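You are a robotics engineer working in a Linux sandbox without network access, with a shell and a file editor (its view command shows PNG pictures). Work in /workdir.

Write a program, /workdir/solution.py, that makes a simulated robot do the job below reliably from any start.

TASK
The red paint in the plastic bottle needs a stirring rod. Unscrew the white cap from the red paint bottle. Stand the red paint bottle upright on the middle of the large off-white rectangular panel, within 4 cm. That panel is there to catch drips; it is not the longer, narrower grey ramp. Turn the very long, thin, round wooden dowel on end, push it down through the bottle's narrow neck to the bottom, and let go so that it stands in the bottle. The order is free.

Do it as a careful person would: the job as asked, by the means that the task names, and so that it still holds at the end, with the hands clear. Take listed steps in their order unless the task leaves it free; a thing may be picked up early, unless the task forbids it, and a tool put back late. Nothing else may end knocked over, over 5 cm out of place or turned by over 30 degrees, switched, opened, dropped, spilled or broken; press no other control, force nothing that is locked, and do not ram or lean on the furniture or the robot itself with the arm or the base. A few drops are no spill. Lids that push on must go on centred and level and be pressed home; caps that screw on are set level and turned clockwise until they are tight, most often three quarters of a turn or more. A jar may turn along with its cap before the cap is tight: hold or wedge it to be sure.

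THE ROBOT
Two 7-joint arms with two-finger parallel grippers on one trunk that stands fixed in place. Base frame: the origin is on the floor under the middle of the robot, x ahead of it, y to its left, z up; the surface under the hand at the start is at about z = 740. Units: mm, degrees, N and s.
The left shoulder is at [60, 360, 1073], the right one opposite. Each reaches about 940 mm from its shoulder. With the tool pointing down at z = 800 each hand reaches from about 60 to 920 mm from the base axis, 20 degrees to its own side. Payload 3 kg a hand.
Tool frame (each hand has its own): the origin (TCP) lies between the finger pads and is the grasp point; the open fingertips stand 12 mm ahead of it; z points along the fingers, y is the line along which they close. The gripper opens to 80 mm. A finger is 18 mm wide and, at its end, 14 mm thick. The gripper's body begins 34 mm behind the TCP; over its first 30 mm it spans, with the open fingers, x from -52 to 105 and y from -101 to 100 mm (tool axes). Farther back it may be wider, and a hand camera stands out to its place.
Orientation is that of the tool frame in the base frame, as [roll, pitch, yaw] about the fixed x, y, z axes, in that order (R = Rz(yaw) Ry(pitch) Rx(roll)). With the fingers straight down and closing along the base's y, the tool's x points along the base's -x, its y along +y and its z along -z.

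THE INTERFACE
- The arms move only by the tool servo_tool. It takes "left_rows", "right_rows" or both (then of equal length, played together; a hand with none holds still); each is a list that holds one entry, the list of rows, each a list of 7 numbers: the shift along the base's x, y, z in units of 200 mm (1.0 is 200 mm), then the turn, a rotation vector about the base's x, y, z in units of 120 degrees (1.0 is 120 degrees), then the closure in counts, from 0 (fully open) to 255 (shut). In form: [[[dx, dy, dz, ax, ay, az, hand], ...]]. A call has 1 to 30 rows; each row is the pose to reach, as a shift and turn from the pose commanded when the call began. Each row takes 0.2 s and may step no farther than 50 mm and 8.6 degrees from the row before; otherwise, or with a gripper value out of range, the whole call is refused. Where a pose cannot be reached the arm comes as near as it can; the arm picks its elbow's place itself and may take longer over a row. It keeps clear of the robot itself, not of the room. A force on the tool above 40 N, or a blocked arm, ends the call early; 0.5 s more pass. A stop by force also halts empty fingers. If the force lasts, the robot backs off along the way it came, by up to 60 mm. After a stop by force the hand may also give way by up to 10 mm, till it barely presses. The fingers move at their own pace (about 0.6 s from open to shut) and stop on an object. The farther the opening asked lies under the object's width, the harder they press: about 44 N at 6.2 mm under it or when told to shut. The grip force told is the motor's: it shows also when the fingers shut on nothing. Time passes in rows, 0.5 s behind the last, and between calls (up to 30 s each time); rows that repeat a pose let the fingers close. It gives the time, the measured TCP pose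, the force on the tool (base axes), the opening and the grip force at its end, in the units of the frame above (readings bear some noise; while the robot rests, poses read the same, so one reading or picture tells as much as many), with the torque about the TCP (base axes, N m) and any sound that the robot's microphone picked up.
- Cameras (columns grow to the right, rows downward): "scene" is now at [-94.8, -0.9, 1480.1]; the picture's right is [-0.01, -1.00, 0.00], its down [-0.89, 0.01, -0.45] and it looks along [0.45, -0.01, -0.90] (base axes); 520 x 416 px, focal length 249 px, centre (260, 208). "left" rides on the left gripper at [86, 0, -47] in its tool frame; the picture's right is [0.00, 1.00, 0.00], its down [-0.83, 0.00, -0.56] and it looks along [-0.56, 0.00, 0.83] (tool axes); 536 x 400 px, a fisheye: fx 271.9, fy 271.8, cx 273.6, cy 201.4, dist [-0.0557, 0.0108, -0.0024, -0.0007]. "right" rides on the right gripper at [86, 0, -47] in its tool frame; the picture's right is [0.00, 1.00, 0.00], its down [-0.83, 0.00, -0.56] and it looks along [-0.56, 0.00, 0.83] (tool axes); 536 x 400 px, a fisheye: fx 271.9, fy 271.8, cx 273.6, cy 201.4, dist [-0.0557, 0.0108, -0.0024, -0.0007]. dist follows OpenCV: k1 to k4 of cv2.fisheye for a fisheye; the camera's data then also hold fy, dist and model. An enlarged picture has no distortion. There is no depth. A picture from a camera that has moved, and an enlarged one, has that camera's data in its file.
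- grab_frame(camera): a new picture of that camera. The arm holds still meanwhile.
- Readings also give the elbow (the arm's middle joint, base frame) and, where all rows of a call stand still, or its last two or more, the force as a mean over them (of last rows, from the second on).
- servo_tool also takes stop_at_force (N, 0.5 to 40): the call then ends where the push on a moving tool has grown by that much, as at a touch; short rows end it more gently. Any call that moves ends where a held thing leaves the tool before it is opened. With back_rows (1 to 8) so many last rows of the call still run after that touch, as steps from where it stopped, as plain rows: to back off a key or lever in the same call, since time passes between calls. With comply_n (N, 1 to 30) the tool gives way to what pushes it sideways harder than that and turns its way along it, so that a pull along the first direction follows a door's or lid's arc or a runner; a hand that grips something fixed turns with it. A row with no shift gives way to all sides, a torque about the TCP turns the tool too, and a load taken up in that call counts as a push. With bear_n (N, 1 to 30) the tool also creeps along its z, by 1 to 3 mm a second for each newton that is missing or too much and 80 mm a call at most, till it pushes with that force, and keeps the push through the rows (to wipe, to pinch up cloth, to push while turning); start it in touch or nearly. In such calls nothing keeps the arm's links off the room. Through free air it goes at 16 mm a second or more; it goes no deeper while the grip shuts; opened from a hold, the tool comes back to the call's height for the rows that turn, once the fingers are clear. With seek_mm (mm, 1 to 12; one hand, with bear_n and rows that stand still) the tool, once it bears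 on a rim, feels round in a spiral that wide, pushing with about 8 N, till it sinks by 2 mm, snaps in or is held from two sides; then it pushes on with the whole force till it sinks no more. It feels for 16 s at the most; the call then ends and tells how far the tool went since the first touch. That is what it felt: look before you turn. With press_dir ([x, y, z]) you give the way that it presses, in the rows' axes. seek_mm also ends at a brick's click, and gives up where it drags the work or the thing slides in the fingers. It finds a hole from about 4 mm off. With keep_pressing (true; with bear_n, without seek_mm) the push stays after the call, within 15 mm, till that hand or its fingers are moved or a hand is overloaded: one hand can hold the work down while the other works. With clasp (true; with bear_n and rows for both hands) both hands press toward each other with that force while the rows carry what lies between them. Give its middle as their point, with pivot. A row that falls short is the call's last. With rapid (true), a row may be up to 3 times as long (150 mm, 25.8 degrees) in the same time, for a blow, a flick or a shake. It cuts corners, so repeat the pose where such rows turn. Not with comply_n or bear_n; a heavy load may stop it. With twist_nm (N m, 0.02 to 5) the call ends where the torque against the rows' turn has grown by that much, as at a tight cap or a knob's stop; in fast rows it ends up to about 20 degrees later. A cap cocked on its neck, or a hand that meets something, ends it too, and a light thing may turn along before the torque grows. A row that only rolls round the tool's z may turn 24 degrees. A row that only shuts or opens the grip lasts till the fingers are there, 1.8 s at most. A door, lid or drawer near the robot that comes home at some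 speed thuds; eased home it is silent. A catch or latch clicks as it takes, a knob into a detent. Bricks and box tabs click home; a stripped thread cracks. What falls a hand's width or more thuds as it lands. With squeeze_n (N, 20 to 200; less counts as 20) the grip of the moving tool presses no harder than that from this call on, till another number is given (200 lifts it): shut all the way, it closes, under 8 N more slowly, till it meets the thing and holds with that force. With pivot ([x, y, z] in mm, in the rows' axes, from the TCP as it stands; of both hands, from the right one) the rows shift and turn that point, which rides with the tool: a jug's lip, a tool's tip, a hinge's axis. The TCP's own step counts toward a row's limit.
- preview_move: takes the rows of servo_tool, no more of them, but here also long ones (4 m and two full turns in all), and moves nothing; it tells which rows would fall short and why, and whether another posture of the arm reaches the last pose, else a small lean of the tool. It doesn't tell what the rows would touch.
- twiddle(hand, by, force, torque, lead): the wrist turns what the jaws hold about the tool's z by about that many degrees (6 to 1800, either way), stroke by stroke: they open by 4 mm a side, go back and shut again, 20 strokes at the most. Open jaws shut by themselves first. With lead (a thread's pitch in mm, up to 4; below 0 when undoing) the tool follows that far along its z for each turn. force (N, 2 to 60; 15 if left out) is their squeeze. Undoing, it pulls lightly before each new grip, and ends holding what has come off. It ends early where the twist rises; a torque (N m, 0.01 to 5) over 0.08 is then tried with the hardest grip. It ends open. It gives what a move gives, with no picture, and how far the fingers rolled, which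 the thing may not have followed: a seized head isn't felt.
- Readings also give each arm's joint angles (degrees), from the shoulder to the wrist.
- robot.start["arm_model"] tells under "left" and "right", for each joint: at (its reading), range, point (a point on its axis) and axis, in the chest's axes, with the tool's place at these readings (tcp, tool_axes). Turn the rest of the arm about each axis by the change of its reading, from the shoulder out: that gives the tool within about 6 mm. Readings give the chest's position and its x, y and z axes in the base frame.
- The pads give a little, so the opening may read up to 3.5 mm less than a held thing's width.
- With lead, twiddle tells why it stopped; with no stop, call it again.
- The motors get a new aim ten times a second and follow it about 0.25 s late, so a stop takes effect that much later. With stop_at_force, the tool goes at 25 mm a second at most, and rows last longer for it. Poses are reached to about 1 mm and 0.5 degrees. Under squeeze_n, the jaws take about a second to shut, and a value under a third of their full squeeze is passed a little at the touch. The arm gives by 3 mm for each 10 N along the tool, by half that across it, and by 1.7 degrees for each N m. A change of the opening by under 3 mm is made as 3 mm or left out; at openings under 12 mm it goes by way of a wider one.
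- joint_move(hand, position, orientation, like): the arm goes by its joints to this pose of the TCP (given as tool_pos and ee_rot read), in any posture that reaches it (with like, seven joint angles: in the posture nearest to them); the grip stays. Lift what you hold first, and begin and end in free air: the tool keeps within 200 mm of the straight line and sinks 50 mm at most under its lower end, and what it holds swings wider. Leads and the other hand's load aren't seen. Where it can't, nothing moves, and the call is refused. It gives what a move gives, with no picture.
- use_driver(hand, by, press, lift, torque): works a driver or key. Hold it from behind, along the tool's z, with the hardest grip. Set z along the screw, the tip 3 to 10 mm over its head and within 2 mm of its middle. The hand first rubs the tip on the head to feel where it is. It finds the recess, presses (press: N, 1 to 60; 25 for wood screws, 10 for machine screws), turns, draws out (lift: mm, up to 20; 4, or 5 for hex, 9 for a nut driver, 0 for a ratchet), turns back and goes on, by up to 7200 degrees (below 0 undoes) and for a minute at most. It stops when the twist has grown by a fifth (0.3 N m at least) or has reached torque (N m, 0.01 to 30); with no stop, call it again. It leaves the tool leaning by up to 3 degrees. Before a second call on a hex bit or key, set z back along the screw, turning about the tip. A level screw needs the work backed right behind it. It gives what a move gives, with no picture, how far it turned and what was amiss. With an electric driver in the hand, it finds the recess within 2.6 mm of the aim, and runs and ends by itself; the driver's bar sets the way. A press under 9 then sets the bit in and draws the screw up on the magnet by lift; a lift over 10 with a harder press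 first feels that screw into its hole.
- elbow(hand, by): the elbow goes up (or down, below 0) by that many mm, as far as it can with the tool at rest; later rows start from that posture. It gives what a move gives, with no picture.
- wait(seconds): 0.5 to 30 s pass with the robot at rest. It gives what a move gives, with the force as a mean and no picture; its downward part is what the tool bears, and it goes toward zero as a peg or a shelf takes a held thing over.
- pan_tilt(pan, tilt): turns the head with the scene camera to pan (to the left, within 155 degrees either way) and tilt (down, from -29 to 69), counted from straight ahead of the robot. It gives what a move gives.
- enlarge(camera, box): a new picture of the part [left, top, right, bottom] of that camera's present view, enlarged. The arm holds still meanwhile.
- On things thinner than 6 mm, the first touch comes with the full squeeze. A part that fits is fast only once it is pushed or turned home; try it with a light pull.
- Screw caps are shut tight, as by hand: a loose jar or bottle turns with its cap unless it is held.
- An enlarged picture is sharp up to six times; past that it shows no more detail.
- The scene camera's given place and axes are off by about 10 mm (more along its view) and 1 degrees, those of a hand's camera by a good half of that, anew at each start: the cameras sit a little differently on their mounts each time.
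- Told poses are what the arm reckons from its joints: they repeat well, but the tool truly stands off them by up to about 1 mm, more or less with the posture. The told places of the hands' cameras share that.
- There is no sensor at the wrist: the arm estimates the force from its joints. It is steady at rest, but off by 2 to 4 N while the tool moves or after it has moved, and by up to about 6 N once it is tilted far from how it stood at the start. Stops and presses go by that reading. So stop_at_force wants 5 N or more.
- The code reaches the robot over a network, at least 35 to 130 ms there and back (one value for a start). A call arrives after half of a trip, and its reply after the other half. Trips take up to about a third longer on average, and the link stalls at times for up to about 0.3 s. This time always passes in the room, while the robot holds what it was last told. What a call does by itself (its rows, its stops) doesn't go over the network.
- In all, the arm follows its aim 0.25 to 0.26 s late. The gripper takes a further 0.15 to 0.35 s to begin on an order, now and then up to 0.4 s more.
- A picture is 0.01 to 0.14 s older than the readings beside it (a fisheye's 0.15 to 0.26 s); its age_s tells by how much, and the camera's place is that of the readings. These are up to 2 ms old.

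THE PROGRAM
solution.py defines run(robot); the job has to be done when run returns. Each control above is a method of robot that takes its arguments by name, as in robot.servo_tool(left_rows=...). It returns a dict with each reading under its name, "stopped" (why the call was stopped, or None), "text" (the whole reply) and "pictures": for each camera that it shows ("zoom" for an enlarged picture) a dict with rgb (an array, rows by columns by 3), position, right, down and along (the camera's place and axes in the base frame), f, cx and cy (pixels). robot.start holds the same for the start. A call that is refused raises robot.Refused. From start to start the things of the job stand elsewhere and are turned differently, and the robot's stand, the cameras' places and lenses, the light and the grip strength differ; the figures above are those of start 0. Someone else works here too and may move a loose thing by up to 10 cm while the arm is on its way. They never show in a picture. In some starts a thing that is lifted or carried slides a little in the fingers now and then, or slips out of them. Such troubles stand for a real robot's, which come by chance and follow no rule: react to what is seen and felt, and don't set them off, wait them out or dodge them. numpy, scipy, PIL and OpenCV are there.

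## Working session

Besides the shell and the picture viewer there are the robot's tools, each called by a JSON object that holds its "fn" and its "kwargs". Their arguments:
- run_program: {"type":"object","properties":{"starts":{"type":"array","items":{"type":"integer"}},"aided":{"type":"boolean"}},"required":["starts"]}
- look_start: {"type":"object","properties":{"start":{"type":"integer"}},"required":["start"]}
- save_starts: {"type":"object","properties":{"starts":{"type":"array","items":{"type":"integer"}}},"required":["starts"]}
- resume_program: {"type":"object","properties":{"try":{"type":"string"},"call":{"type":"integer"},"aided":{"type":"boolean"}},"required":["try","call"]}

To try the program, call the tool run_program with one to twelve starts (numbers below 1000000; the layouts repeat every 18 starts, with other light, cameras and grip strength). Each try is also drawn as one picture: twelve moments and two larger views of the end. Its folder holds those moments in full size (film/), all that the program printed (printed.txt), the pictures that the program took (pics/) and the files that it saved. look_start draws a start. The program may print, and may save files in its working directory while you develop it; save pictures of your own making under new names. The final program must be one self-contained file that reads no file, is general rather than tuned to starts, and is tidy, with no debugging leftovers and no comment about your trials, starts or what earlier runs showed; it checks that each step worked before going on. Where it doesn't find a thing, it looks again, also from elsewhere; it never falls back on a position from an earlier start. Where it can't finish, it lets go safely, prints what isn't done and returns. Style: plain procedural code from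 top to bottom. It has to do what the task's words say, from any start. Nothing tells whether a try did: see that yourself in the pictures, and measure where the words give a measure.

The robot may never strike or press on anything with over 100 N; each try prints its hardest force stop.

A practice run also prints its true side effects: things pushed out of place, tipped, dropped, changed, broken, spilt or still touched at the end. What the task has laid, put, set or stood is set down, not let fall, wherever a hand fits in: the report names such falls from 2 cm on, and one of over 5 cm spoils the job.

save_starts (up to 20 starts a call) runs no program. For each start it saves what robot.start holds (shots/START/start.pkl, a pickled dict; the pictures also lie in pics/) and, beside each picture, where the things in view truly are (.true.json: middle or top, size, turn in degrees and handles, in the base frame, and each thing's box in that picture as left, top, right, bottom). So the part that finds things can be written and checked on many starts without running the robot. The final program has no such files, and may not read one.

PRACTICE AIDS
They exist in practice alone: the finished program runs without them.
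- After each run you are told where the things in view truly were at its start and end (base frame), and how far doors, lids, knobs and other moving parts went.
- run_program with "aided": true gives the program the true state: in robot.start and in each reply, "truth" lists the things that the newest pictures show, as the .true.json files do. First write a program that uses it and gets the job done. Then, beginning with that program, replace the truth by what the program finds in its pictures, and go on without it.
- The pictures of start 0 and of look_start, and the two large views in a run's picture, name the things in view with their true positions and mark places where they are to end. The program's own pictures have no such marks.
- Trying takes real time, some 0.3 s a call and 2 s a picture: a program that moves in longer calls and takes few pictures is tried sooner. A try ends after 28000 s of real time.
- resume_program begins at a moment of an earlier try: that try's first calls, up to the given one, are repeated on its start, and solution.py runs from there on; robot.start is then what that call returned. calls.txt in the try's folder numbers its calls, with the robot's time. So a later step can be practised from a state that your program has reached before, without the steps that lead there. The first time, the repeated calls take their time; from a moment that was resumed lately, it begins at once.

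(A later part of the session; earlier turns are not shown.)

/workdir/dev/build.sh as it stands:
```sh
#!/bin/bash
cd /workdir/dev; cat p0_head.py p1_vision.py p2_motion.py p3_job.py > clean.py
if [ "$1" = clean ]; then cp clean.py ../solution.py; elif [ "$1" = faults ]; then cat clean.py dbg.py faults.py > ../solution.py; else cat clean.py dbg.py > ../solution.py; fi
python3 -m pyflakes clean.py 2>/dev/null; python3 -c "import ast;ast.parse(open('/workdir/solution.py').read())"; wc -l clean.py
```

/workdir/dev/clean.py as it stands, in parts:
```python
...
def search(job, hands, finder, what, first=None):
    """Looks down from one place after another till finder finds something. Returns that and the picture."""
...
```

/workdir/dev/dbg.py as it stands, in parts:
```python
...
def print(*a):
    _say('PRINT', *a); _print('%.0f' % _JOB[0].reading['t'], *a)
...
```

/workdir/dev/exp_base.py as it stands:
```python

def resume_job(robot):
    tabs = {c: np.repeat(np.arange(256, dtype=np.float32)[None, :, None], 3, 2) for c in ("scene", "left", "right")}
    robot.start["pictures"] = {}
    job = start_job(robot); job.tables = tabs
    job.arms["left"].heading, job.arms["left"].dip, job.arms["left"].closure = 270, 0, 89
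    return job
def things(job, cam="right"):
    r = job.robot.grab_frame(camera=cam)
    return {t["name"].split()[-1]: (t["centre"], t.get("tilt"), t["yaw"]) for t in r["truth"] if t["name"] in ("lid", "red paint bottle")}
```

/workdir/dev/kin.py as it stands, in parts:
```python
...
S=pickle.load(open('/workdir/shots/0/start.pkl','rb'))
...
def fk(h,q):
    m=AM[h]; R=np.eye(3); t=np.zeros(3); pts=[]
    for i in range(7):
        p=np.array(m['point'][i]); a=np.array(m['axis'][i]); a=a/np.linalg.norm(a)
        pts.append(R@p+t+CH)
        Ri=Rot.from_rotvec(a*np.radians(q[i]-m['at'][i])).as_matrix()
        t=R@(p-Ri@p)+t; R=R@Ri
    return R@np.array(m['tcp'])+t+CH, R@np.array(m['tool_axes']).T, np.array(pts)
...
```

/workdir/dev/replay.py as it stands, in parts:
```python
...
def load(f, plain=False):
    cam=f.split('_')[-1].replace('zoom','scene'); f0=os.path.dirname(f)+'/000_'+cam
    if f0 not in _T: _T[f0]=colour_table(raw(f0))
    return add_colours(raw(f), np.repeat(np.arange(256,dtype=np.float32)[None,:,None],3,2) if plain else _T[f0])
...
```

View /workdir/runs/064_start813/film.png

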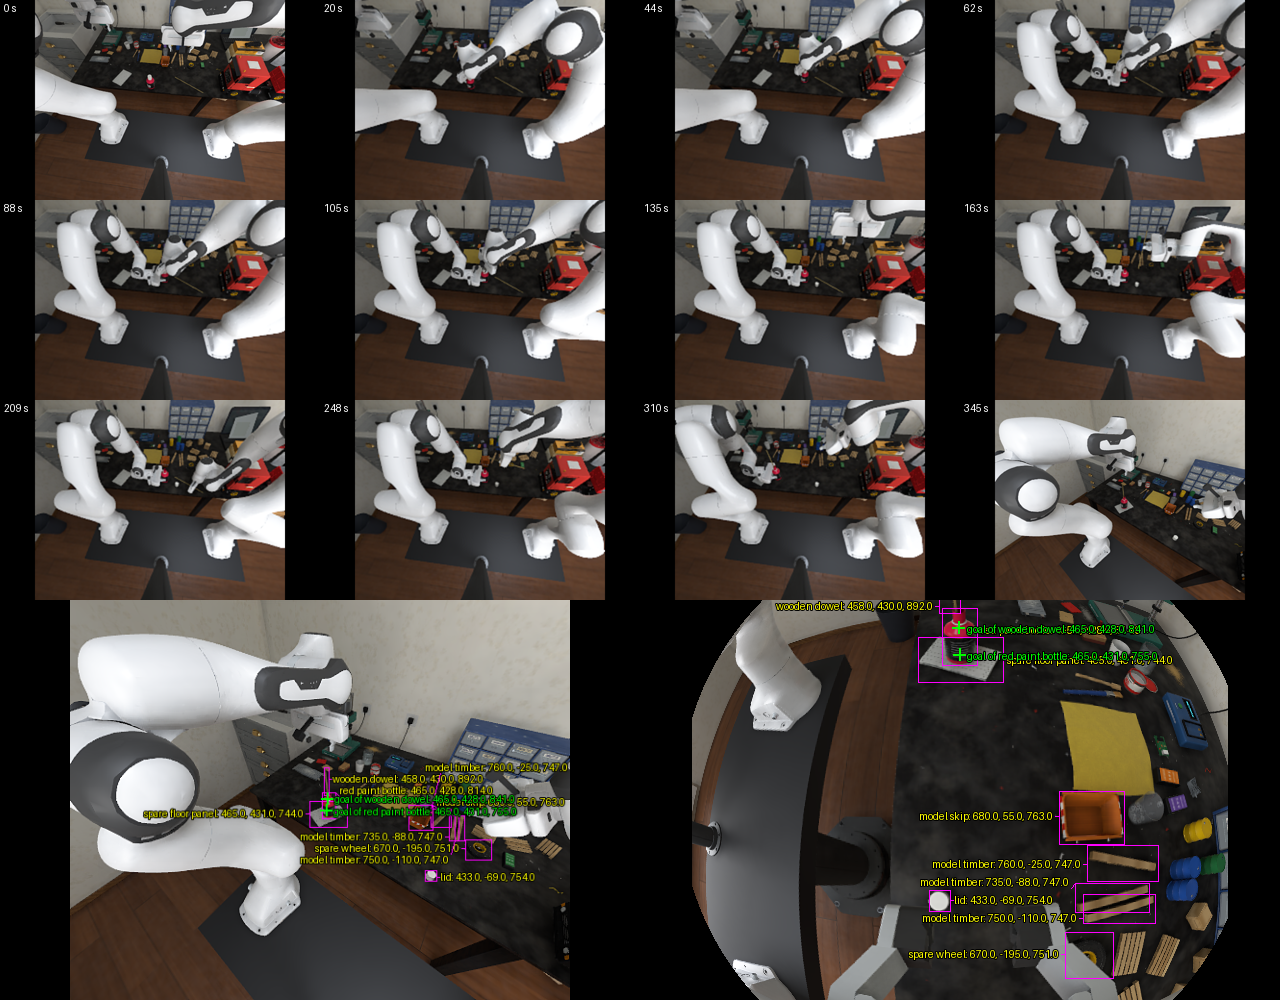

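```bash
cd /workdir; ls runs/064_start813 runs/064_start813/pics | head -80; sed -n 85,175p runs/064_start813/calls.txt | cut -c1-220; cat dev/sheet.py
```

```text
runs/064_start813:
calls.txt
film
film.png
pics
printed.txt
solution.py

runs/064_start813/pics:
000_left.json
000_left.png
000_right.json
000_right.png
000_scene.json
000_scene.png
002_left.json
002_left.png
004_right.json
004_right.png
008_right.json
008_right.png
010_right.json
010_right.png
013_right.json
013_right.png
015_right.json
015_right.png
019_right.json
019_right.png
022_right.json
022_right.png
025_right.json
025_right.png
027_right.json
027_right.png
030_right.json
030_right.png
041_right.json
041_right.png
046_right.json
046_right.png
052_right.json
052_right.png
097_right.json
097_right.png
099_left.json
099_left.png
104_right.json
104_right.png
109_right.json
109_right.png
112_right.json
112_right.png
116_right.json
116_right.png
125_left.json
125_left.png
127_left.json
127_left.png
130_left.json
130_left.png
157_left.json
157_left.png
162_right.json
162_right.png
166_right.json
166_right.png
168_right.json
168_right.png
174_right.json
174_right.png
182_left.json
182_left.png
184_left.json
184_left.png
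187_left.json
187_left.png
204_left.json
204_left.png
206_left.json
85 134.8 s servo_tool
86 138.0 s servo_tool
87 139.5 s servo_tool
88 139.6 s grab_frame
89 141.9 s servo_tool
90 142.0 s grab_frame
91 143.1 s servo_tool
92 145.1 s servo_tool
93 146.2 s servo_tool
94 146.3 s grab_frame
95 147.6 s servo_tool
96 149.3 s servo_tool
97 151.5 s servo_tool
98 155.3 s servo_tool
99 159.0 s servo_tool
100 162.8 s servo_tool
101 162.8 s grab_frame
102 164.6 s servo_tool
103 164.7 s grab_frame
104 166.5 s servo_tool
105 168.1 s servo_tool
106 168.1 s grab_frame
107 169.7 s servo_tool
108 170.7 s servo_tool
109 173.1 s servo_tool
110 178.4 s servo_tool
111 179.5 s servo_tool
112 181.1 s servo_tool
113 184.4 s servo_tool
114 186.0 s servo_tool
115 187.6 s servo_tool
116 189.3 s servo_tool
117 190.3 s servo_tool
118 194.0 s servo_tool
119 197.8 s servo_tool
120 201.5 s servo_tool
121 203.7 s servo_tool
122 205.7 s servo_tool
123 207.4 s servo_tool
124 209.4 s servo_tool
125 210.4 s servo_tool
126 211.6 s servo_tool
127 212.7 s servo_tool
128 215.1 s servo_tool
129 215.2 s grab_frame
130 216.8 s servo_tool
131 218.6 s servo_tool
132 221.7 s servo_tool
133 221.8 s grab_frame
134 223.3 s servo_tool
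135 226.5 s servo_tool
136 228.1 s servo_tool
137 228.1 s grab_frame
138 230.5 s servo_tool
139 230.6 s grab_frame
140 231.7 s servo_tool
141 232.4 s servo_tool
142 234.2 s servo_tool
143 235.3 s servo_tool
144 235.4 s grab_frame
145 236.9 s servo_tool
146 238.7 s servo_tool
147 240.9 s servo_tool
148 244.6 s servo_tool
149 248.4 s servo_tool
150 252.2 s servo_tool
151 252.2 s grab_frame
152 254.0 s servo_tool
153 254.1 s grab_frame
154 255.9 s servo_tool
155 257.4 s servo_tool
156 257.5 s grab_frame
157 259.1 s servo_tool
158 260.1 s servo_tool
159 262.4 s servo_tool
160 267.8 s servo_tool
161 272.2 s servo_tool
162 276.4 s servo_tool
163 280.0 s servo_tool
164 284.9 s servo_tool
165 286.7 s servo_tool
166 288.2 s servo_tool
167 289.3 s servo_tool
168 290.9 s servo_tool
169 293.2 s servo_tool
170 293.2 s grab_frame
171 294.7 s servo_tool
172 294.7 s grab_frame
173 298.4 s servo_tool
174 298.5 s grab_frame
175 302.3 s servo_tool
import sys
from PIL import Image, ImageDraw
run,out,*names=sys.argv[1:]
W,H=536,400
im=Image.new('RGB',(W*3,H*((len(names)+2)//3)))
for i,n in enumerate(names):
    p=Image.open(f'runs/{run}/pics/{n}.png').convert('RGB'); ImageDraw.Draw(p).text((4,4),n,fill=(255,255,0))
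    im.paste(p,((i%3)*W,(i//3)*H))
im.save(out)
```

```bash
cd /workdir; cat dev/clean.py dev/exp_base.py > solution.py
cat >> solution.py <<'E'
def run(robot):
    print(robot.start["text"][:1500])
    for cam in ("left", "right"):
        r = robot.grab_frame(camera=cam)
        for t in r["truth"]:
            if t["name"] in ("wooden dowel", "red paint bottle"): print(cam, t)
E
python3 dev/sheet.py 064_start813 /tmp/s.png 116_right 125_left 127_left 130_left 184_left 187_left
```

```text
(no output)
```

{"fn": "resume_program", "kwargs": {"try": "064_start813", "call": 112, "aided": true}}

```text
start 813: the program ran to its end; ended at 181 s after 2 calls; force stops 0; side effects: truck is still touched; paint red is still touched; dowel is still touched; picture: runs/065_start813/film.png
truly, at the start (base frame, mm): red paint bottle middle [401.0, 151.0, 806.0], turned 122.0 degrees; spare floor panel middle [465.0, 431.0, 744.0], turned -24.0 degrees; wooden dowel middle [450.0, -172.0, 742.0], turned -30.0 degrees; lid middle [401.0, 151.0, 862.0], turned 121.0 degrees
truly, at the end (base frame, mm): red paint bottle middle [478.0, 41.0, 806.0], turned 122.0 degrees; spare floor panel middle [465.0, 431.0, 744.0], turned -24.0 degrees; wooden dowel middle [479.0, 39.0, 957.0], turned 180.0 degrees; lid middle [433.0, -69.0, 754.0], turned 6.0 degrees; stray screw middle [632.0, -7.0, 742.0], turned -106.0 degrees; model skip middle [680.0, 55.0, 763.0], turned 0.0 degrees; stray screw middle [641.0, -131.0, 742.0], turned 20.0 degrees; model timber middle [735.0, -88.0, 747.0], turned -85.0 degrees; model timber middle [760.0, -25.0, 747.0], turned -104.0 degrees; spare wheel middle [670.0, -195.0, 751.0], turned -90.0 degrees; model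 timber middle [750.0, -110.0, 747.0], turned -86.0 degrees; cup of nuts middle [805.0, 65.0, 770.0], turned -90.0 degrees; yellow duster middle [773.0, 206.0, 740.0], its own corners [[673.0, 310.0, 741.0], [667.0, 112.0, 741.0], [866.0, 106.0, 742.0], [872.0, 303.0, 741.0]], 100% lying open; model pallet middle [775.0, -205.0, 745.0], turned -99.0 degrees; green battery middle [680.0, -300.0, 750.0], turned -86.0 degrees; paint brush middle [764.0, 341.0, 745.0], turned 5.0 degrees
truly, parts that move: near cab door turns from 0 (shut) to 80 (open) degrees: 0 at the start, 0 to 0 on the way, 0 at the end; far cab door turns from 0 (shut) to 80 (open) degrees: 0 at the start, 0 to 0 on the way, 0 at the end; truck front wheels turns from 0 (shut) to 360 (open) degrees: -0 at the start, -0 to -0 on the way, -0 at the end
t: 181.1
left_tool_pos: [477.8, 40.5, 798.0]
left_ee_rot: [129.7, -90.0, -39.7]
left_ft_force: [-2.0, -3.9, -2.6]
left_wrist_torque: [-0.21, 0.08, 0.28]
left_finger_gap: 63.2
left_grasp_force: 38.2
left_joint angles: [2.3, 43.6, 12.7, 127.5, 100.1, 79.5, 7.9]
left_elbow: [335.2, 331.1, 1246.0]
right_tool_pos: [479.3, 28.6, 1009.1]
right_ee_rot: [159.3, -88.9, 110.6]
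right_ft_force: [-3.3, -2.8, 3.7]
right_wrist_torque: [-0.31, 0.02, -0.38]
right_finger_gap: 3.8
right_grasp_force: 38.8
right_joint angles: [-51.7, 84.9, 89.7, 139.1, 51.1, 4.1, 41.5]
right_elbow: [320.0, -556.1, 1101.1]
right joints allow a turn about the tool's z of: [90.0, -320.0]
the right forearm leant on something, up to 45 N
chest position: [-0.5, 0.3, 1072.7]
chest axes: [[1.0, 0.0, 0.0005], [0.0, 1.0, -0.0002], [-0.0005, 0.0002, 1.0]]
head pan, tilt: [6.9, 63.9]
hardest press of base, trunk or arm so far: 45 N
stops so far: 2
stopped in row 6 (right hand): the arm was blocked (forearm on something outside); the commanded pose is now the measured one
left {'name': 'red paint bottle', 'centre': [478.0, 41.0, 807.0], 'size': [64.0, 64.0, 133.0], 'yaw': 122.0, 'tilt': 0, 'foot_top_z': [740.0, 873.0]}
left {'name': 'wooden dowel', 'centre': [480.0, 39.0, 957.0], 'size': [5.0, 5.0, 281.0], 'yaw': 180.0, 'tilt': 0, 'foot_top_z': [817.0, 1098.0]}
right {'name': 'red paint bottle', 'centre': [478.0, 41.0, 806.0], 'size': [64.0, 64.0, 133.0], 'yaw': 122.0, 'tilt': 0, 'foot_top_z': [740.0, 873.0]}
right {'name': 'wooden dowel', 'centre': [479.0, 39.0, 957.0], 'size': [5.0, 5.0, 281.0], 'yaw': 180.0, 'tilt': 1, 'foot_top_z': [817.0, 1098.0]}
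```

View /tmp/s.png

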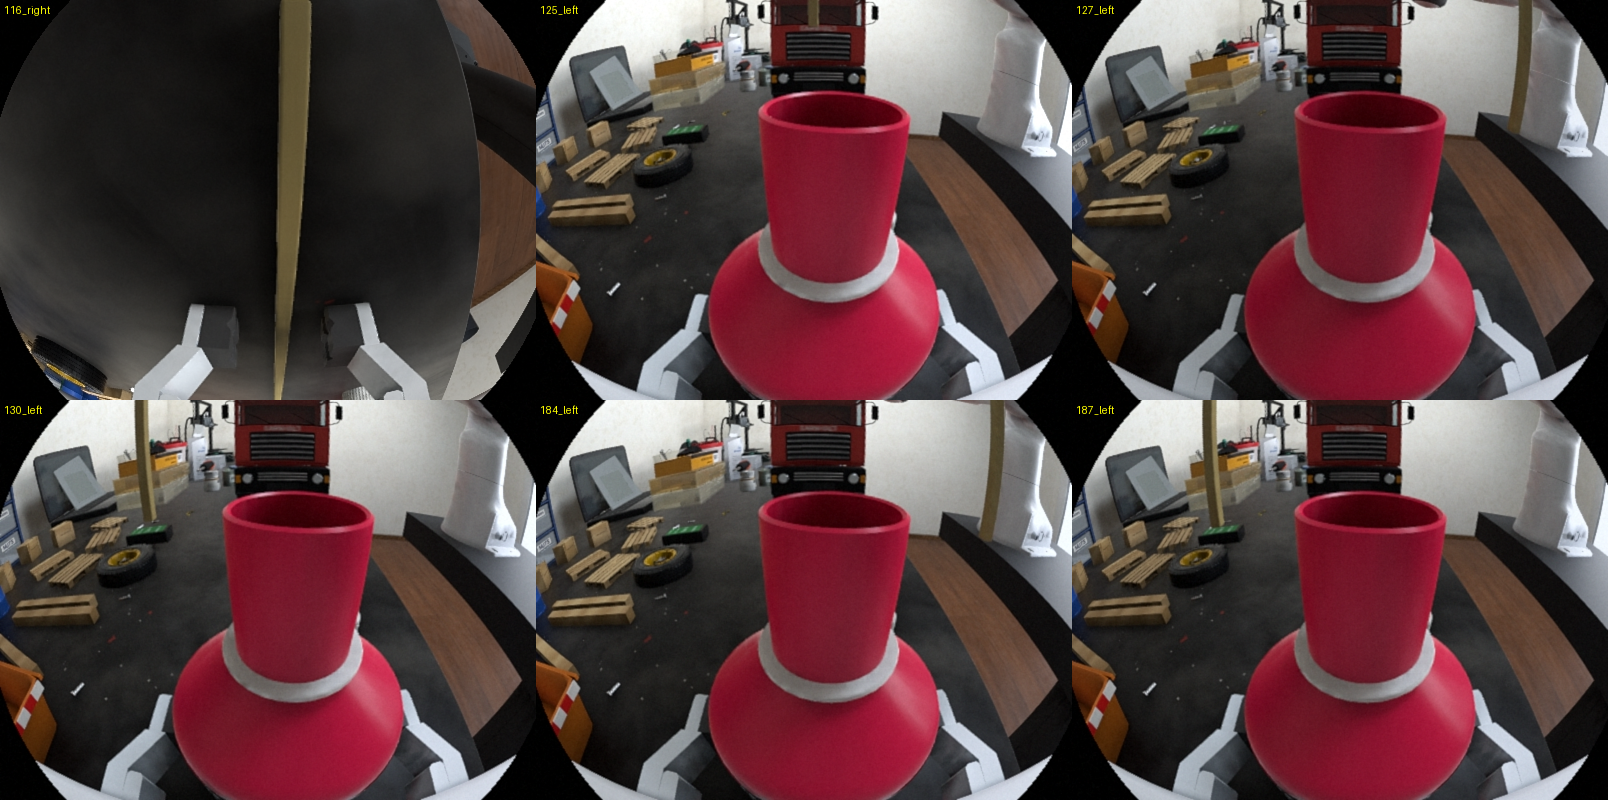

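```bash
cd /workdir; cat dev/dbg.py; cat dev/margins.py; grep -l "leant" runs/*/trace.txt | head -20; ls runs/*/trace.txt | wc -l; cat dev/kin.py
```

```text
# ======== development logging (not part of the program) ========
import pickle as _pk, traceback as _tb, time as _time, inspect as _ins
np.set_printoptions(precision=1, suppress=True, linewidth=200)
_LOG = []; _TXT = []; _JOB = []
def _f(v):
    if isinstance(v, (tuple, list)): return '(' + ', '.join(_f(x) for x in v) + ')'
    if isinstance(v, (float, np.floating)): return '%.2f' % v
    if isinstance(v, dict): return '{}'
    if isinstance(v, SimpleNamespace): return ''
    if isinstance(v, np.ndarray) and v.size > 8: return '[..]'
    return str(v)
def _say(*a): _TXT.append('%6.1f ' % (_JOB[0].reading['t'] if _JOB else 0) + ' '.join(map(str, a)))
def _wrap(name, args=True):
    fn = globals()[name]
    def w(*a, **k):
        try: r = fn(*a, **k)
        except Exception as e:
            _say(name, 'RAISED', e); raise
        _say(name, _f([x for x in a if not (name=='fit_bottle' and isinstance(x,list))]) if args else '', '->', _f(r), '<', _ins.stack()[1].function); return r
    globals()[name] = w
for _n in 'pinch_dowel fit_bottle find_panel find_dowel find_hanging_dowel choose_place touch_down measure_camera choose_dowel_grip see_dowel measure_tip see_panel_from_head neck_shows dowel_stands cap_stands'.split(): _wrap(_n, _n in ('fit_bottle', 'touch_down', 'measure_tip', 'see_dowel'))
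_start_job = start_job
def start_job(robot):
    job = _start_job(robot); _JOB[:] = [job]; return job
_add = add_colours
def add_colours(pic, table):
    job = _JOB[0]; st = _ins.stack()
    _LOG.append(dict(tag=st[2].function + '<' + st[3].function, cam='', pic=dict(pic), st={k: v for k, v in job.reading.items() if k not in ('pictures', 'arm_model')}, bottle=job.bottle, truth=_R[0].truth))
    _say('PIC', len(_LOG) - 1, _LOG[-1]['tag'], _R[0].brief())
    return _add(pic, table)
class _Spy:
    def __init__(s, robot): s.r = robot; s.start = robot.start; s.Refused = robot.Refused; s.truth = None
    def brief(s):
        return ' '.join('%s%s t%s' % (t['name'].split()[-1], t['centre'], t.get('tilt')) for t in s.truth or [] if t['name'] in ('red paint bottle', 'lid', 'wooden dowel', 'spare floor panel'))
    def __getattr__(s, n):
        def call(**k):
            r = getattr(s.r, n)(**k); s.truth = r.get('truth')
            if n == 'servo_tool':
                h = 'left' if 'left_rows' in k else 'right'
                extra = [l for l in r['text'].split('\n') if 'reach' in l]
                _TXT.append('%6.1f   %s %s F%s gap %s G%s q %s %s %s' % (r['t'], h[0], r[h + '_tool_pos'], r[h + '_ft_force'], r[h + '_finger_gap'], r[h + '_grasp_force'], ' '.join('%d' % v for v in r[h + '_joint angles']), (r['stopped'] or '')[:110], extra or ''))
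                snd = [l for l in r['text'].split('\n') if 'sound' in l or 'heard' in l]
                if snd: _TXT.append('   SOUND %s' % snd)
            return r
        return call
_R = []
_run = run
_print = print
def print(*a):
    _say('PRINT', *a); _print('%.0f' % _JOB[0].reading['t'], *a)
def run(robot):
    _R[:] = [_Spy(robot)]
    try: _run(_R[0])
    except Exception: _TXT.append(_tb.format_exc()); raise
    finally:
        _say('errors', [_f(a.camera_error) for a in _JOB[0].arms.values()])
        _pk.dump(_LOG, open('log.pkl', 'wb')); open('trace.txt', 'w').write('\n'.join(_TXT) + '\n')
import sys,glob,re,pickle,numpy as np
sys.path.insert(0,'/workdir/dev')
from clean import *
np.set_printoptions(precision=1,suppress=True,linewidth=170)
num=lambda s:np.array([float(x) for x in re.findall(r'-?\d+\.?\d*(?:e-?\d+)?',s)])
for run in sorted(glob.glob('runs/%s_*'%sys.argv[1])):
    L=open(run+'/trace.txt').read().split('\n'); m={}; d={}
    for l in L:
        if ' fit_bottle (' in l:
            who=l.split('< ')[-1]; a,b=l.split('->'); a=num(a)[1:4]; b=num(b)
            if who!='find_bottle':
                m[who]=min(m.get(who,9),b[3]); d[who]=max(d.get(who,0),np.linalg.norm(b[:3]-a))
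    td=[num(l.split('->')[1])[0] for l in L if ' touch_down (' in l]
    tip=[num(l.split('->')[1]) for l in L if ' measure_tip (' in l]
    log=pickle.load(open(run+'/log.pkl','rb')); T={}
    extra=[]
    ref=None
    for e in log:
        cam='left' if e['tag'].split('<')[0] in('dowel_stands','measure_tip') else 'right'
        if e['tag'].startswith(('measure_tip','dowel_stands')):
            import replay
            if cam not in T: T[cam]=colour_table(replay.raw(run+'/pics/000_'+cam))
            p=add_colours(dict(e['pic']),T[cam])
            if e['tag'].startswith('measure_tip'): ref=p
            else:
                eye=p['position']; B=e['bottle']; s=find_hanging_dowel(p,ref,heading_of(B-eye))
                if s: low=eye+distance(eye,B)*point(toward(s[0]),s[1]); extra.append((round(distance(low,B),1),round(float(low[2]-B[2]-MOUTH),1),round(distance(eye,B))))
    print(run[9:],' '.join('%s %.2f/%.1f'%(k[:7],m[k],d[k]) for k in m)); print('     td',np.array(td),'tip',*tip,'stands',extra,[l[14:] for l in L if 'errors' in l][0])
120
import numpy as np, pickle
from scipy.spatial.transform import Rotation as Rot
from scipy.optimize import least_squares
S=pickle.load(open('/workdir/shots/0/start.pkl','rb'))
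AM=S['arm_model']; CH=np.array([0,0,1073.])
def fk(h,q):
    m=AM[h]; R=np.eye(3); t=np.zeros(3); pts=[]
    for i in range(7):
        p=np.array(m['point'][i]); a=np.array(m['axis'][i]); a=a/np.linalg.norm(a)
        pts.append(R@p+t+CH)
        Ri=Rot.from_rotvec(a*np.radians(q[i]-m['at'][i])).as_matrix()
        t=R@(p-Ri@p)+t; R=R@Ri
    return R@np.array(m['tcp'])+t+CH, R@np.array(m['tool_axes']).T, np.array(pts)
def side(head,tilt=0):
    a,b=np.radians([head,tilt]); z=np.array([np.cos(a)*np.cos(b),np.sin(a)*np.cos(b),-np.sin(b)])
    x=np.array([np.cos(a)*np.sin(b),np.sin(a)*np.sin(b),np.cos(b)])
    return np.c_[x,np.cross(z,x),z]
def ik(h,p,R,q0,w=0.02):
    rg=np.array(AM[h]['range']); mid=rg.mean(1); half=(rg[:,1]-rg[:,0])/2
    def f(q):
        P,Q,_=fk(h,q)
        return np.r_[P-p,200*Rot.from_matrix(Q@R.T).as_rotvec(),w*100*((q-mid)/half)**3]
    r=least_squares(f,np.clip(q0,rg[:,0]+1,rg[:,1]-1),bounds=(rg[:,0],rg[:,1]))
    return r.x,np.linalg.norm(r.fun[:6])
if __name__=='__main__':
    np.set_printoptions(precision=0,suppress=True,linewidth=150)
    for p in [(480,30,800),(435,119,810),(410,380,810),(508,571,810),(530,474,810)]:
        for head in (-120,-90,-60,-45):
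            best=None
            for q0 in ([0,20,0,100,90,90,50],[0,20,0,100,-90,90,50],[-30,30,30,100,-60,90,50]):
                q,e=ik('left',np.array(p),side(head,5),np.array(q0,float))
                if best is None or e<best[1]-.05: best=(q,e)
            q,e=best; P=fk('left',q)[2]
            print(p,head,q,round(e,1),'elbow',P[3],'wrist',P[4])
    for p in [(480,30,935),(480,30,1080)]:
        for head in (120,90,60,45):
            q,e=ik('right',np.array(p),side(head,0),np.array([0,20,0,100,-90,90,50.]))
            P=fk('right',q)[2]
            print(p,head,q,round(e,1),'elbow',P[3],'wrist',P[4])
```

```bash
cd /workdir; cat > dev/elb.py <<'E'
import sys,glob,re,pickle,numpy as np
sys.path.insert(0,'/workdir/dev')
from kin import *
np.set_printoptions(precision=0,suppress=True,linewidth=170)
def rows(run):
    for l in open(run+'/trace.txt'):
        m=re.match(r'\s*([\d.]+)\s+([lr]) \[(.*?)\] F.* q ((?:-?\d+ ?){7})(.*)',l)
        if m: yield float(m[1]),m[2],np.array(eval(m[3])),np.array(m[4].split(),float),m[5].strip()
if __name__=='__main__':
  for pat in sys.argv[1:]:
    for run in sorted(glob.glob('runs/%s*'%pat)):
        try: R=[r for r in rows(run) if r[1]=='r']
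        except FileNotFoundError: continue
        if not R: continue
        E=np.array([fk('right',r[3])[2][3] for r in R]); i=E[:,2].argmin()
        print(run[5:],'t',R[i][0],'tcp',R[i][2],'elbow',E[i],'q',R[i][3],[r[4][:70] for r in R if 'block' in r[4]])
E
python3 dev/elb.py 04 05 | head -90; grep -h "blocked" runs/*/trace.txt | head; python3 -c "
import pickle;S=pickle.load(open('/workdir/shots/0/start.pkl','rb'));print(S['arm_model']['right'])"; cat shots/0/pics/*scene*.true.json | python3 -c "
import json,sys
for t in json.load(sys.stdin):
    if 'truck' in t['name'] or 'door' in t['name']: print(t)"; grep -l truck shots/*/pics/*.true.json | wc -l
```

```text
041_start10020 t 20.0 tcp [546.  91. 861.] elbow [ 280. -236. 1280.] q [ 22.  37.  23. 100. -19.  46.   0.] []
041_start10028 t 90.2 tcp [459. -74. 761.] elbow [ 288. -317. 1302.] q [  1.  32.  28. 133. -42.  22. -24.] []
041_start10030 t 184.7 tcp [509. -91. 936.] elbow [ 263. -457. 1310.] q [-42.  33.  51. 135.  84.  64.  22.] []
041_start10042 t 106.7 tcp [438. -49. 763.] elbow [ 275. -289. 1309.] q [ 10.  30.  23. 135. -36.  20. -24.] []
041_start10075 t 141.8 tcp [476. -69. 764.] elbow [ 281. -292. 1304.] q [ 10.  31.  20. 132. -30.  21. -33.] []
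041_start10077 t 123.2 tcp [481. -71. 760.] elbow [ 296. -314. 1294.] q [  2.  34.  27. 130. -40.  24. -27.] []
041_start10080 t 117.3 tcp [460. -70. 761.] elbow [ 293. -320. 1299.] q [  0.  33.  29. 133. -43.  22. -23.] []
041_start10087 t 109.2 tcp [479. -72. 763.] elbow [ 287. -304. 1301.] q [  6.  32.  23. 131. -34.  22. -30.] []
041_start10102 t 209.9 tcp [497. -76. 909.] elbow [ 282. -453. 1293.] q [-38.  37.  50. 135.  85.  60.  19.] []
041_start10103 t 116.3 tcp [449. -66. 761.] elbow [ 283. -305. 1305.] q [  5.  31.  25. 134. -40.  21. -23.] []
041_start10120 t 182.2 tcp [491. -81. 940.] elbow [ 248. -438. 1328.] q [-41.  28.  52. 138.  88.  64.  22.] []
041_start505 t 123.5 tcp [421. -62. 761.] elbow [ 258. -276. 1319.] q [ 17.  27.  16. 139. -29.  15. -28.] []
053_start10011 t 20.6 tcp [401. 151. 861.] elbow [ 254. -229. 1300.] q [ 23.  33.  33. 111. -26.  42.  18.] []
053_start10016 t 120.0 tcp [459. -70. 760.] elbow [ 288. -309. 1301.] q [  4.  32.  25. 133. -38.  21. -26.] []
053_start10040 t 22.7 tcp [540. 172. 860.] elbow [ 287. -193. 1237.] q [ 30.  46.  22.  84. -20.  53.   3.] []
053_start10054 t 21.5 tcp [534. 102. 861.] elbow [ 256. -208. 1285.] q [ 34.  35.  11. 101.  -9.  44.  -4.] []
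053_start10096 t 114.0 tcp [459. -70. 761.] elbow [ 283. -301. 1304.] q [  7.  31.  22. 134. -35.  20. -28.] []
053_start10107 t 23.3 tcp [415. 276. 861.] elbow [ 258. -145. 1220.] q [ 40.  50.  27.  80. -25.  56.  19.] []
053_start10110 t 21.2 tcp [548.  92. 861.] elbow [ 287. -243. 1276.] q [ 19.  38.  26.  99. -22.  47.   1.] []
053_start10121 t 119.8 tcp [455. -71. 760.] elbow [ 283. -303. 1305.] q [  6.  31.  24. 134. -37.  20. -26.] []
053_start10141 t 112.0 tcp [463. -70. 764.] elbow [ 277. -293. 1308.] q [ 10.  30.  20. 134. -31.  20. -31.] []
053_start10144 t 21.1 tcp [534. 102. 861.] elbow [ 297. -251. 1270.] q [ 15.  40.  32. 100. -28.  48.   6.] []
053_start10158 t 22.4 tcp [566.  33. 861.] elbow [ 294. -281. 1287.] q [  9.  36.  30. 105. -24.  45.  -1.] []
053_start707 t 70.2 tcp [494. 103. 871.] elbow [ 301. -277. 1277.] q [  6.  40.  44. 106. -36.  49. -54.] []
054_start10011 t 22.3 tcp [402. 150. 861.] elbow [ 254. -229. 1300.] q [ 23.  33.  33. 112. -26.  42.  18.] []
054_start10016 t 119.8 tcp [458. -73. 761.] elbow [ 284. -309. 1305.] q [  4.  31.  25. 134. -38.  21. -26.] []
054_start10141 t 126.8 tcp [464. -72. 760.] elbow [ 282. -298. 1304.] q [  8.  31.  22. 133. -34.  20. -29.] []
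054_start10158 t 22.7 tcp [566.  33. 861.] elbow [ 289. -278. 1291.] q [ 10.  35.  30. 105. -25.  44.  -1.] []
{'at': [18.58, 1.5, 4.35, 103.11, -0.11, 75.36, 22.95], 'range': [[-164.0, 164.0], [-99.0, 99.0], [-164.0, 164.0], [6.0, 174.0], [-164.0, 164.0], [-33.0, 179.0], [-209.0, 119.0]], 'point': [[60.0, -360.0, 0.0], [60.0, -360.0, 0.0], [67.8, -357.4, 315.9], [143.8, -325.2, 313.7], [505.1, -172.3, 296.8], [505.1, -172.3, 296.8], [586.2, -137.9, 189.8]], 'axis': [[0.0, 0.0, 1.0], [-0.3186, 0.9479, 0.0], [0.0247, 0.0083, 0.9997], [-0.3896, 0.921, 0.002], [0.891, 0.3775, -0.2521], [-0.3901, 0.9208, 0.0001], [0.0006, 0.0004, -1.0]], 'slides': [False, False, False, False, False, False, False], 'tcp': [586.3, -137.9, 89.8], 'tool_axes': [[-1.0, -0.0001, -0.0006], [-0.0001, 1.0, 0.0004], [0.0006, 0.0004, -1.0]]}
33Traceback (most recent call last):
  File "<string>", line 4, in <module>
    if 'truck' in t['name'] or 'door' in t['name']: print(t)
                  ~^^^^^^^^
TypeError: string indices must be integers, not 'str'
```

```bash
cd /workdir; dev/build.sh; python3 - <<'E'
import json,glob
seen=set()
for f in glob.glob('shots/*/pics/*.true.json'):
    d=json.load(open(f)); L=d if isinstance(d,list) else [v for v in d.values() if isinstance(v,list)][0]
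    for t in L:
        if isinstance(t,dict) and ('truck' in t['name'] or 'door' in t['name']):
            k=(t['name'],tuple(t.get('centre',())),tuple(t.get('size',())),tuple(t.get('foot_top_z',())))
            if k not in seen: seen.add(k); print(k)
E
python3 dev/elb.py 01 02 03 | awk '{print}' | sort -t'[' -k3,3 | python3 -c "
import sys,re
L=[(float(re.search(r'elbow \[(.*?)\]',l)[1].split()[2]),l.strip()) for l in sys.stdin]
for z,l in sorted(L)[:10]: print(l)
print(len(L))"
```

```text
1088 clean.py
('near cab door', (425.0, -595.0, 899.0), (), ())
('far cab door', (599.0, -595.0, 899.0), (), ())
('far cab door', (499.0, -545.0, 899.0), (), ())
('far cab door', (549.0, -495.0, 899.0), (), ())
('far cab door', (549.0, -595.0, 899.0), (), ())
('near cab door', (375.0, -595.0, 899.0), (), ())
('model truck', (512.0, -807.0, 885.0), (579.0, 220.0, 234.0), (768.0, 1002.0))
('far cab door', (549.0, -545.0, 899.0), (), ())
('model truck', (462.0, -807.0, 885.0), (579.0, 220.0, 234.0), (768.0, 1002.0))
('near cab door', (375.0, -545.0, 899.0), (), ())
('far cab door', (599.0, -495.0, 899.0), (), ())
('near cab door', (425.0, -495.0, 899.0), (), ())
('near cab door', (375.0, -495.0, 899.0), (), ())
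('near cab door', (325.0, -545.0, 899.0), (), ())
('far cab door', (599.0, -545.0, 899.0), (), ())
('truck front wheels', (462.0, -615.0, 783.0), (), ())
('truck front wheels', (512.0, -615.0, 783.0), (), ())
028_start116 t 543.7 tcp [ 319. -220. 1165.] elbow [ -77.  -79. 1168.] q [ 126.   84. -139.  141.   45.  113.  -27.] []
017_start107 t 21.4 tcp [583. 158. 861.] elbow [ 310. -204. 1214.] q [ 25.  51.  26.  77. -25.  56.   2.] []
026_start143 t 22.0 tcp [581. 155. 861.] elbow [ 306. -202. 1218.] q [ 26.  50.  24.  78. -22.  56.   1.] []
023_start125 t 21.3 tcp [582. 157. 861.] elbow [ 307. -205. 1219.] q [ 25.  50.  26.  78. -24.  56.   1.] []
031_start127 t 554.3 tcp [ 445. -186. 1083.] elbow [  86. -650. 1221.] q [ 79. -65. -79. 155.  43.  40.  60.] []
014_start17 t 21.7 tcp [581. 156. 861.] elbow [ 300. -197. 1223.] q [ 28.  49.  22.  78. -20.  55.   0.] []
022_start207 t 22.4 tcp [415. 277. 861.] elbow [ 251. -142. 1223.] q [ 42.  49.  24.  80. -22.  55.  17.] []
026_start135 t 21.5 tcp [416. 278. 861.] elbow [ 250. -142. 1224.] q [ 42.  49.  25.  79. -23.  56.  17.] []
014_start9 t 22.0 tcp [415. 276. 861.] elbow [ 243. -137. 1227.] q [ 45.  48.  20.  80. -18.  54.  15.] []
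016_start9 t 22.1 tcp [415. 276. 861.] elbow [ 243. -137. 1227.] q [ 45.  48.  20.  80. -18.  54.  15.] []
92
```

{"fn": "run_program", "kwargs": {"starts": [813], "aided": true}}

```text
start 813: the program ran to its end; ended at 248 s after 156 calls; force stops 0; side effects: none; picture: runs/066_start813/film.png
truly, at the start (base frame, mm): red paint bottle middle [401.0, 151.0, 806.0], turned 122.0 degrees; spare floor panel middle [465.0, 431.0, 744.0], turned -24.0 degrees; wooden dowel middle [450.0, -172.0, 742.0], turned -30.0 degrees; lid middle [401.0, 151.0, 862.0], turned 121.0 degrees
truly, at the end (base frame, mm): red paint bottle middle [465.0, 430.0, 814.0], turned 125.0 degrees; spare floor panel middle [465.0, 431.0, 744.0], turned -24.0 degrees; wooden dowel middle [465.0, 436.0, 892.0], turned -177.0 degrees; lid middle [433.0, -69.0, 754.0], turned 6.0 degrees; model skip middle [680.0, 55.0, 763.0], turned 0.0 degrees; spare wheel middle [670.0, -195.0, 751.0], turned -90.0 degrees; model timber middle [735.0, -88.0, 747.0], turned -85.0 degrees; model timber middle [750.0, -110.0, 747.0], turned -86.0 degrees; model timber middle [760.0, -25.0, 747.0], turned -104.0 degrees
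truly, parts that move: near cab door turns from 0 (shut) to 80 (open) degrees: 0 at the start, 0 to 0 on the way, 0 at the end; far cab door turns from 0 (shut) to 80 (open) degrees: 0 at the start, 0 to 0 on the way, 0 at the end; truck front wheels turns from 0 (shut) to 360 (open) degrees: -0 at the start, -0 to -0 on the way, -0 at the end
248 The open bottle stands on the panel with the dowel in it.
```

```bash
cd /workdir; python3 - <<'E'
import sys; sys.path.insert(0,'dev')
from elb import *
for r in rows('runs/066_start813'):
    if r[1]=='r' and 60<r[0]<205: print(r[0],r[2],r[3],fk('right',r[3])[2][3],r[4][:40])
E
cat > solution.py <<'E'
def run(robot):
    s = robot.start
    print(s["t"], s["right_tool_pos"], s["right_ee_rot"], s["right_joint angles"], s["right_elbow"])
E
```

```text
61.9 [478.  39. 916.] [  9.  16.  33. 129. -13.  25.  -3.] [ 205. -292. 1358.] 
63.0 [478.  39. 916.] [  9.  16.  33. 129. -13.  25.  -3.] [ 205. -292. 1358.] 
65.0 [478.  40. 869.] [ 13.  22.  27. 129. -19.  20.   1.] [ 233. -282. 1338.] 
66.7 [478.  40. 869.] [ 13.  22.  27. 129. -19.  20.   1.] [ 233. -282. 1338.] 
70.2 [479.  40. 870.] [ -8.  34.  50. 121. -22.  37. -70.] [ 287. -328. 1305.] 
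71.4 [478.  39. 872.] [ -9.  33.  50. 121. -22.  37. -70.] [ 284. -331. 1309.] 
72.3 [479.  40. 870.] [ -8.  34.  50. 121. -22.  37. -70.] [ 287. -328. 1305.] 
73.3 [479.  40. 870.] [ -8.  34.  50. 121. -22.  37. -70.] [ 287. -328. 1305.] 
76.8 [478.  40. 870.] [ 14.  22.  27. 129. -18.  20.   0.] [ 232. -278. 1338.] 
78.0 [478.  40. 870.] [ 14.  22.  27. 129. -18.  20.   0.] [ 232. -278. 1338.] 
81.5 [478.  40. 871.] [ -9.  34.  51. 121. -23.  37. -69.] [ 287. -331. 1306.] 
82.7 [478.  40. 872.] [ -9.  34.  51. 121. -23.  38. -69.] [ 287. -331. 1306.] 
83.7 [479.  40. 871.] [ -9.  34.  51. 121. -23.  37. -69.] [ 287. -331. 1306.] 
84.6 [478.  40. 871.] [ -9.  34.  51. 121. -23.  37. -69.] [ 287. -331. 1306.] 
88.2 [478.  40. 871.] [ 13.  22.  27. 129. -18.  20.   0.] [ 233. -282. 1338.] 
89.3 [478.  40. 871.] [ 13.  22.  27. 129. -18.  20.   0.] [ 233. -282. 1338.] 
92.9 [479.  40. 872.] [ -9.  34.  51. 121. -23.  37. -69.] [ 287. -331. 1306.] 
94.0 [478.  40. 873.] [ -9.  34.  51. 121. -23.  38. -69.] [ 287. -331. 1306.] 
95.0 [478.  40. 872.] [ -9.  34.  51. 121. -23.  37. -69.] [ 287. -331. 1306.] 
96.1 [478.  40. 872.] [ -9.  34.  51. 121. -23.  37. -69.] [ 287. -331. 1306.] 
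99.7 [478.  39. 871.] [ 13.  22.  27. 129. -19.  20.   1.] [ 233. -282. 1338.] 
100.8 [478.  39. 872.] [ 14.  22.  27. 129. -19.  20.   1.] [ 232. -278. 1338.] 
104.4 [478.  40. 873.] [ -9.  34.  51. 121. -23.  37. -69.] [ 287. -331. 1306.] 
105.5 [478.  40. 877.] [ -9.  33.  52. 121. -22.  38. -70.] [ 282. -329. 1310.] 
107.5 [478.  40. 910.] [-13.  30.  56. 121. -19.  41. -71.] [ 268. -338. 1324.] 
109.7 [433. -70. 910.] [-40.   4.  77. 147.  12.  25. -65.] [ 143. -324. 1387.] 
111.6 [434. -70. 783.] [ -1.  27.  30. 144. -23.   7. -42.] [ 268. -322. 1322.] 
113.2 [433. -70. 769.] [  1.  29.  27. 143. -24.   5. -41.] [ 277. -319. 1314.] 
114.9 [433. -70. 764.] [  2.  30.  26. 143. -24.   4. -40.] [ 281. -316. 1310.] 
117.5 [433. -71. 760.] [  2.  30.  25. 142. -24.   4. -40.] [ 281. -317. 1309.] stopped in row 10 (right hand): the forc
119.1 [433. -71. 760.] [  3.  30.  25. 142. -24.   4. -40.] [ 281. -313. 1309.] stopped in row 5 (right hand): the force
120.3 [433. -71. 760.] [  3.  30.  25. 142. -24.   4. -40.] [ 281. -313. 1309.] 
121.4 [433. -71. 760.] [  3.  30.  25. 142. -24.   4. -40.] [ 281. -313. 1309.] 
122.8 [433. -71. 777.] [  0.  28.  29. 143. -23.   6. -41.] [ 272. -320. 1318.] 
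125.3 [433. -70. 916.] [-47.   3.  84. 146.  14.  26. -67.] [ 137. -322. 1388.] 
126.9 [433. -70. 915.] [-47.   3.  84. 146.  14.  26. -66.] [ 137. -322. 1388.] 
128.7 [ 433.  -70. 1060.] [-22. -25.  53. 137.  37.  58. -80.] [   3. -266. 1380.] 
133.2 [ 406. -172. 1165.] [-38. -51.  47. 131.  35.  88.  -5.] [ -68. -183. 1316.] 
134.9 [ 406. -172. 1165.] [-38. -51.  47. 131.  35.  88.  -5.] [ -68. -183. 1316.] 
138.0 [ 423. -216. 1020.] [-29. -35.  49. 149.  31.  59. -63.] [ -30. -239. 1363.] 
139.6 [ 423. -216.  881.] [-46. -12.  72. 156.  25.  29. -56.] [  88. -276. 1387.] 
142.2 [ 424. -216.  766.] [-111.  -25.  145.  149.   59.   16.  -82.] [ 174. -195. 1331.] 
143.4 [ 424. -215.  761.] [-110.  -27.  144.  149.   61.   17.  -84.] [ 175. -186. 1324.] 
145.3 [ 424. -216.  754.] [-108.  -29.  143.  147.   66.   18.  -87.] [ 172. -175. 1317.] 
146.5 [ 424. -216.  753.] [-109.  -29.  143.  147.   66.   18.  -87.] [ 176. -177. 1317.] 
147.9 [ 424. -216.  753.] [-109.  -29.  143.  147.   66.   18.  -87.] [ 176. -177. 1317.] 
149.7 [ 424. -216.  780.] [-103.  -25.  136.  150.   58.   20.  -81.] [ 158. -190. 1334.] 
152.0 [ 424. -215.  930.] [-37. -25.  63. 154.  34.  42. -63.] [  25. -241. 1375.] 
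155.8 [ 451. -140.  955.] [-57. -34.  82. 138.  44.  62.  10.] [  37. -175. 1341.] 
159.5 [478. -64. 980.] [-59. -45.  84. 132.  67.  67.  77.] [  18. -131. 1302.] 
163.3 [ 478.  -74. 1084.] [-53.  -9.  64. 144. 103.  89.  40.] [ 111. -304. 1391.] 
165.2 [ 408.  -27. 1046.] [-44. -16.  66. 154. 115.  90.  35.] [  73. -268. 1386.] 
167.0 [ 478.  -75. 1084.] [-53.  -9.  63. 144. 103.  89.  40.] [ 111. -306. 1391.] 
168.6 [ 536.  -40. 1046.] [-45.  21.  64. 131.  92.  64.  34.] [ 216. -411. 1355.] 
170.3 [ 478.  -74. 1083.] [-57. -10.  68. 144. 104.  90.  40.] [ 111. -298. 1390.] 
171.3 [ 478.  -74. 1085.] [-56. -12.  67. 144. 104.  91.  41.] [ 104. -289. 1389.] 
173.6 [ 478.   31. 1085.] [-51.   6.  80. 136. 107.  66.  37.] [ 153. -346. 1386.] 
179.0 [ 477.   31. 1015.] [-37.  24.  66. 135. 102.  56.  25.] [ 232. -396. 1348.] 
184.3 [478.  31. 943.] [-29.  36.  57. 132.  99.  53.  16.] [ 288. -407. 1302.] 
186.1 [478.  31. 938.] [-28.  37.  56. 132.  99.  53.  15.] [ 293. -406. 1298.] 
188.1 [478.  31. 937.] [-28.  37.  56. 132.  99.  53.  15.] [ 293. -406. 1298.] stopped in row 7 (right hand): the force
189.7 [478.  31. 937.] [-28.  37.  56. 132.  99.  53.  16.] [ 293. -406. 1298.] stopped in row 5 (right hand): the force
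190.8 [478.  31. 937.] [-28.  37.  56. 132.  99.  53.  16.] [ 293. -406. 1298.] 
192.0 [478.  31. 937.] [-28.  37.  56. 132.  99.  53.  16.] [ 293. -406. 1298.] 
193.5 [478. -24. 947.] [-36.  31.  56. 137.  94.  59.  19.] [ 264. -423. 1320.] 
195.9 [ 477.  -55. 1090.] [-41. -27.  59. 136.  80.  70.  67.] [  27. -237. 1374.] 
```

{"fn": "resume_program", "kwargs": {"try": "064_start813", "call": 98}}

```text
start 813: the program ran to its end; ended at 155 s after 0 calls; force stops 0; side effects: paint red is still touched; dowel is still touched; picture: runs/067_start813/film.png
truly, at the start (base frame, mm): red paint bottle middle [401.0, 151.0, 806.0], turned 122.0 degrees; spare floor panel middle [465.0, 431.0, 744.0], turned -24.0 degrees; wooden dowel middle [450.0, -172.0, 742.0], turned -30.0 degrees; lid middle [401.0, 151.0, 862.0], turned 121.0 degrees
truly, at the end (base frame, mm): red paint bottle middle [478.0, 41.0, 807.0], turned 122.0 degrees; spare floor panel middle [465.0, 431.0, 744.0], turned -24.0 degrees; wooden dowel middle [499.0, -153.0, 937.0], turned -104.0 degrees; lid middle [433.0, -69.0, 754.0], turned 6.0 degrees; model skip middle [680.0, 55.0, 763.0], turned 0.0 degrees; model timber middle [735.0, -88.0, 747.0], turned -85.0 degrees; model timber middle [760.0, -25.0, 747.0], turned -104.0 degrees; spare wheel middle [670.0, -195.0, 751.0], turned -90.0 degrees; model timber middle [750.0, -110.0, 747.0], turned -86.0 degrees; cup of nuts middle [805.0, 65.0, 770.0], turned -90.0 degrees; yellow duster middle [773.0, 206.0, 740.0], its own corners [[673.0, 310.0, 741.0], [667.0, 112.0, 741.0], [866.0, 106.0, 742.0], [872.0, 303.0, 741.0]], 100% lying open; green battery middle [680.0, -300.0, 750.0], turned -86.0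 degrees; near cab door middle [375.0, -495.0, 899.0], turned to 0.0 degrees (shut 0.0, open 80.0); far cab door middle [549.0, -495.0, 899.0], turned to 0.0 degrees (shut 0.0, open 80.0); model pallet middle [775.0, -205.0, 745.0], turned -99.0 degrees; truck front wheels middle [462.0, -515.0, 783.0], turned to -0.0 degrees (shut 0.0, open 360.0)
truly, parts that move: near cab door turns from 0 (shut) to 80 (open) degrees: 0 at the start, 0 to 0 on the way, 0 at the end; far cab door turns from 0 (shut) to 80 (open) degrees: 0 at the start, 0 to 0 on the way, 0 at the end; truck front wheels turns from 0 (shut) to 360 (open) degrees: -0 at the start, -0 to -0 on the way, -0 at the end
155.3 [451.4, -140.6, 954.6] [179.9, -7.4, 165.5] [-86.3, 10.2, 114.0, 141.4, -5.6, 48.4, 47.0] [137.0, -378.1, 1390.1]
```

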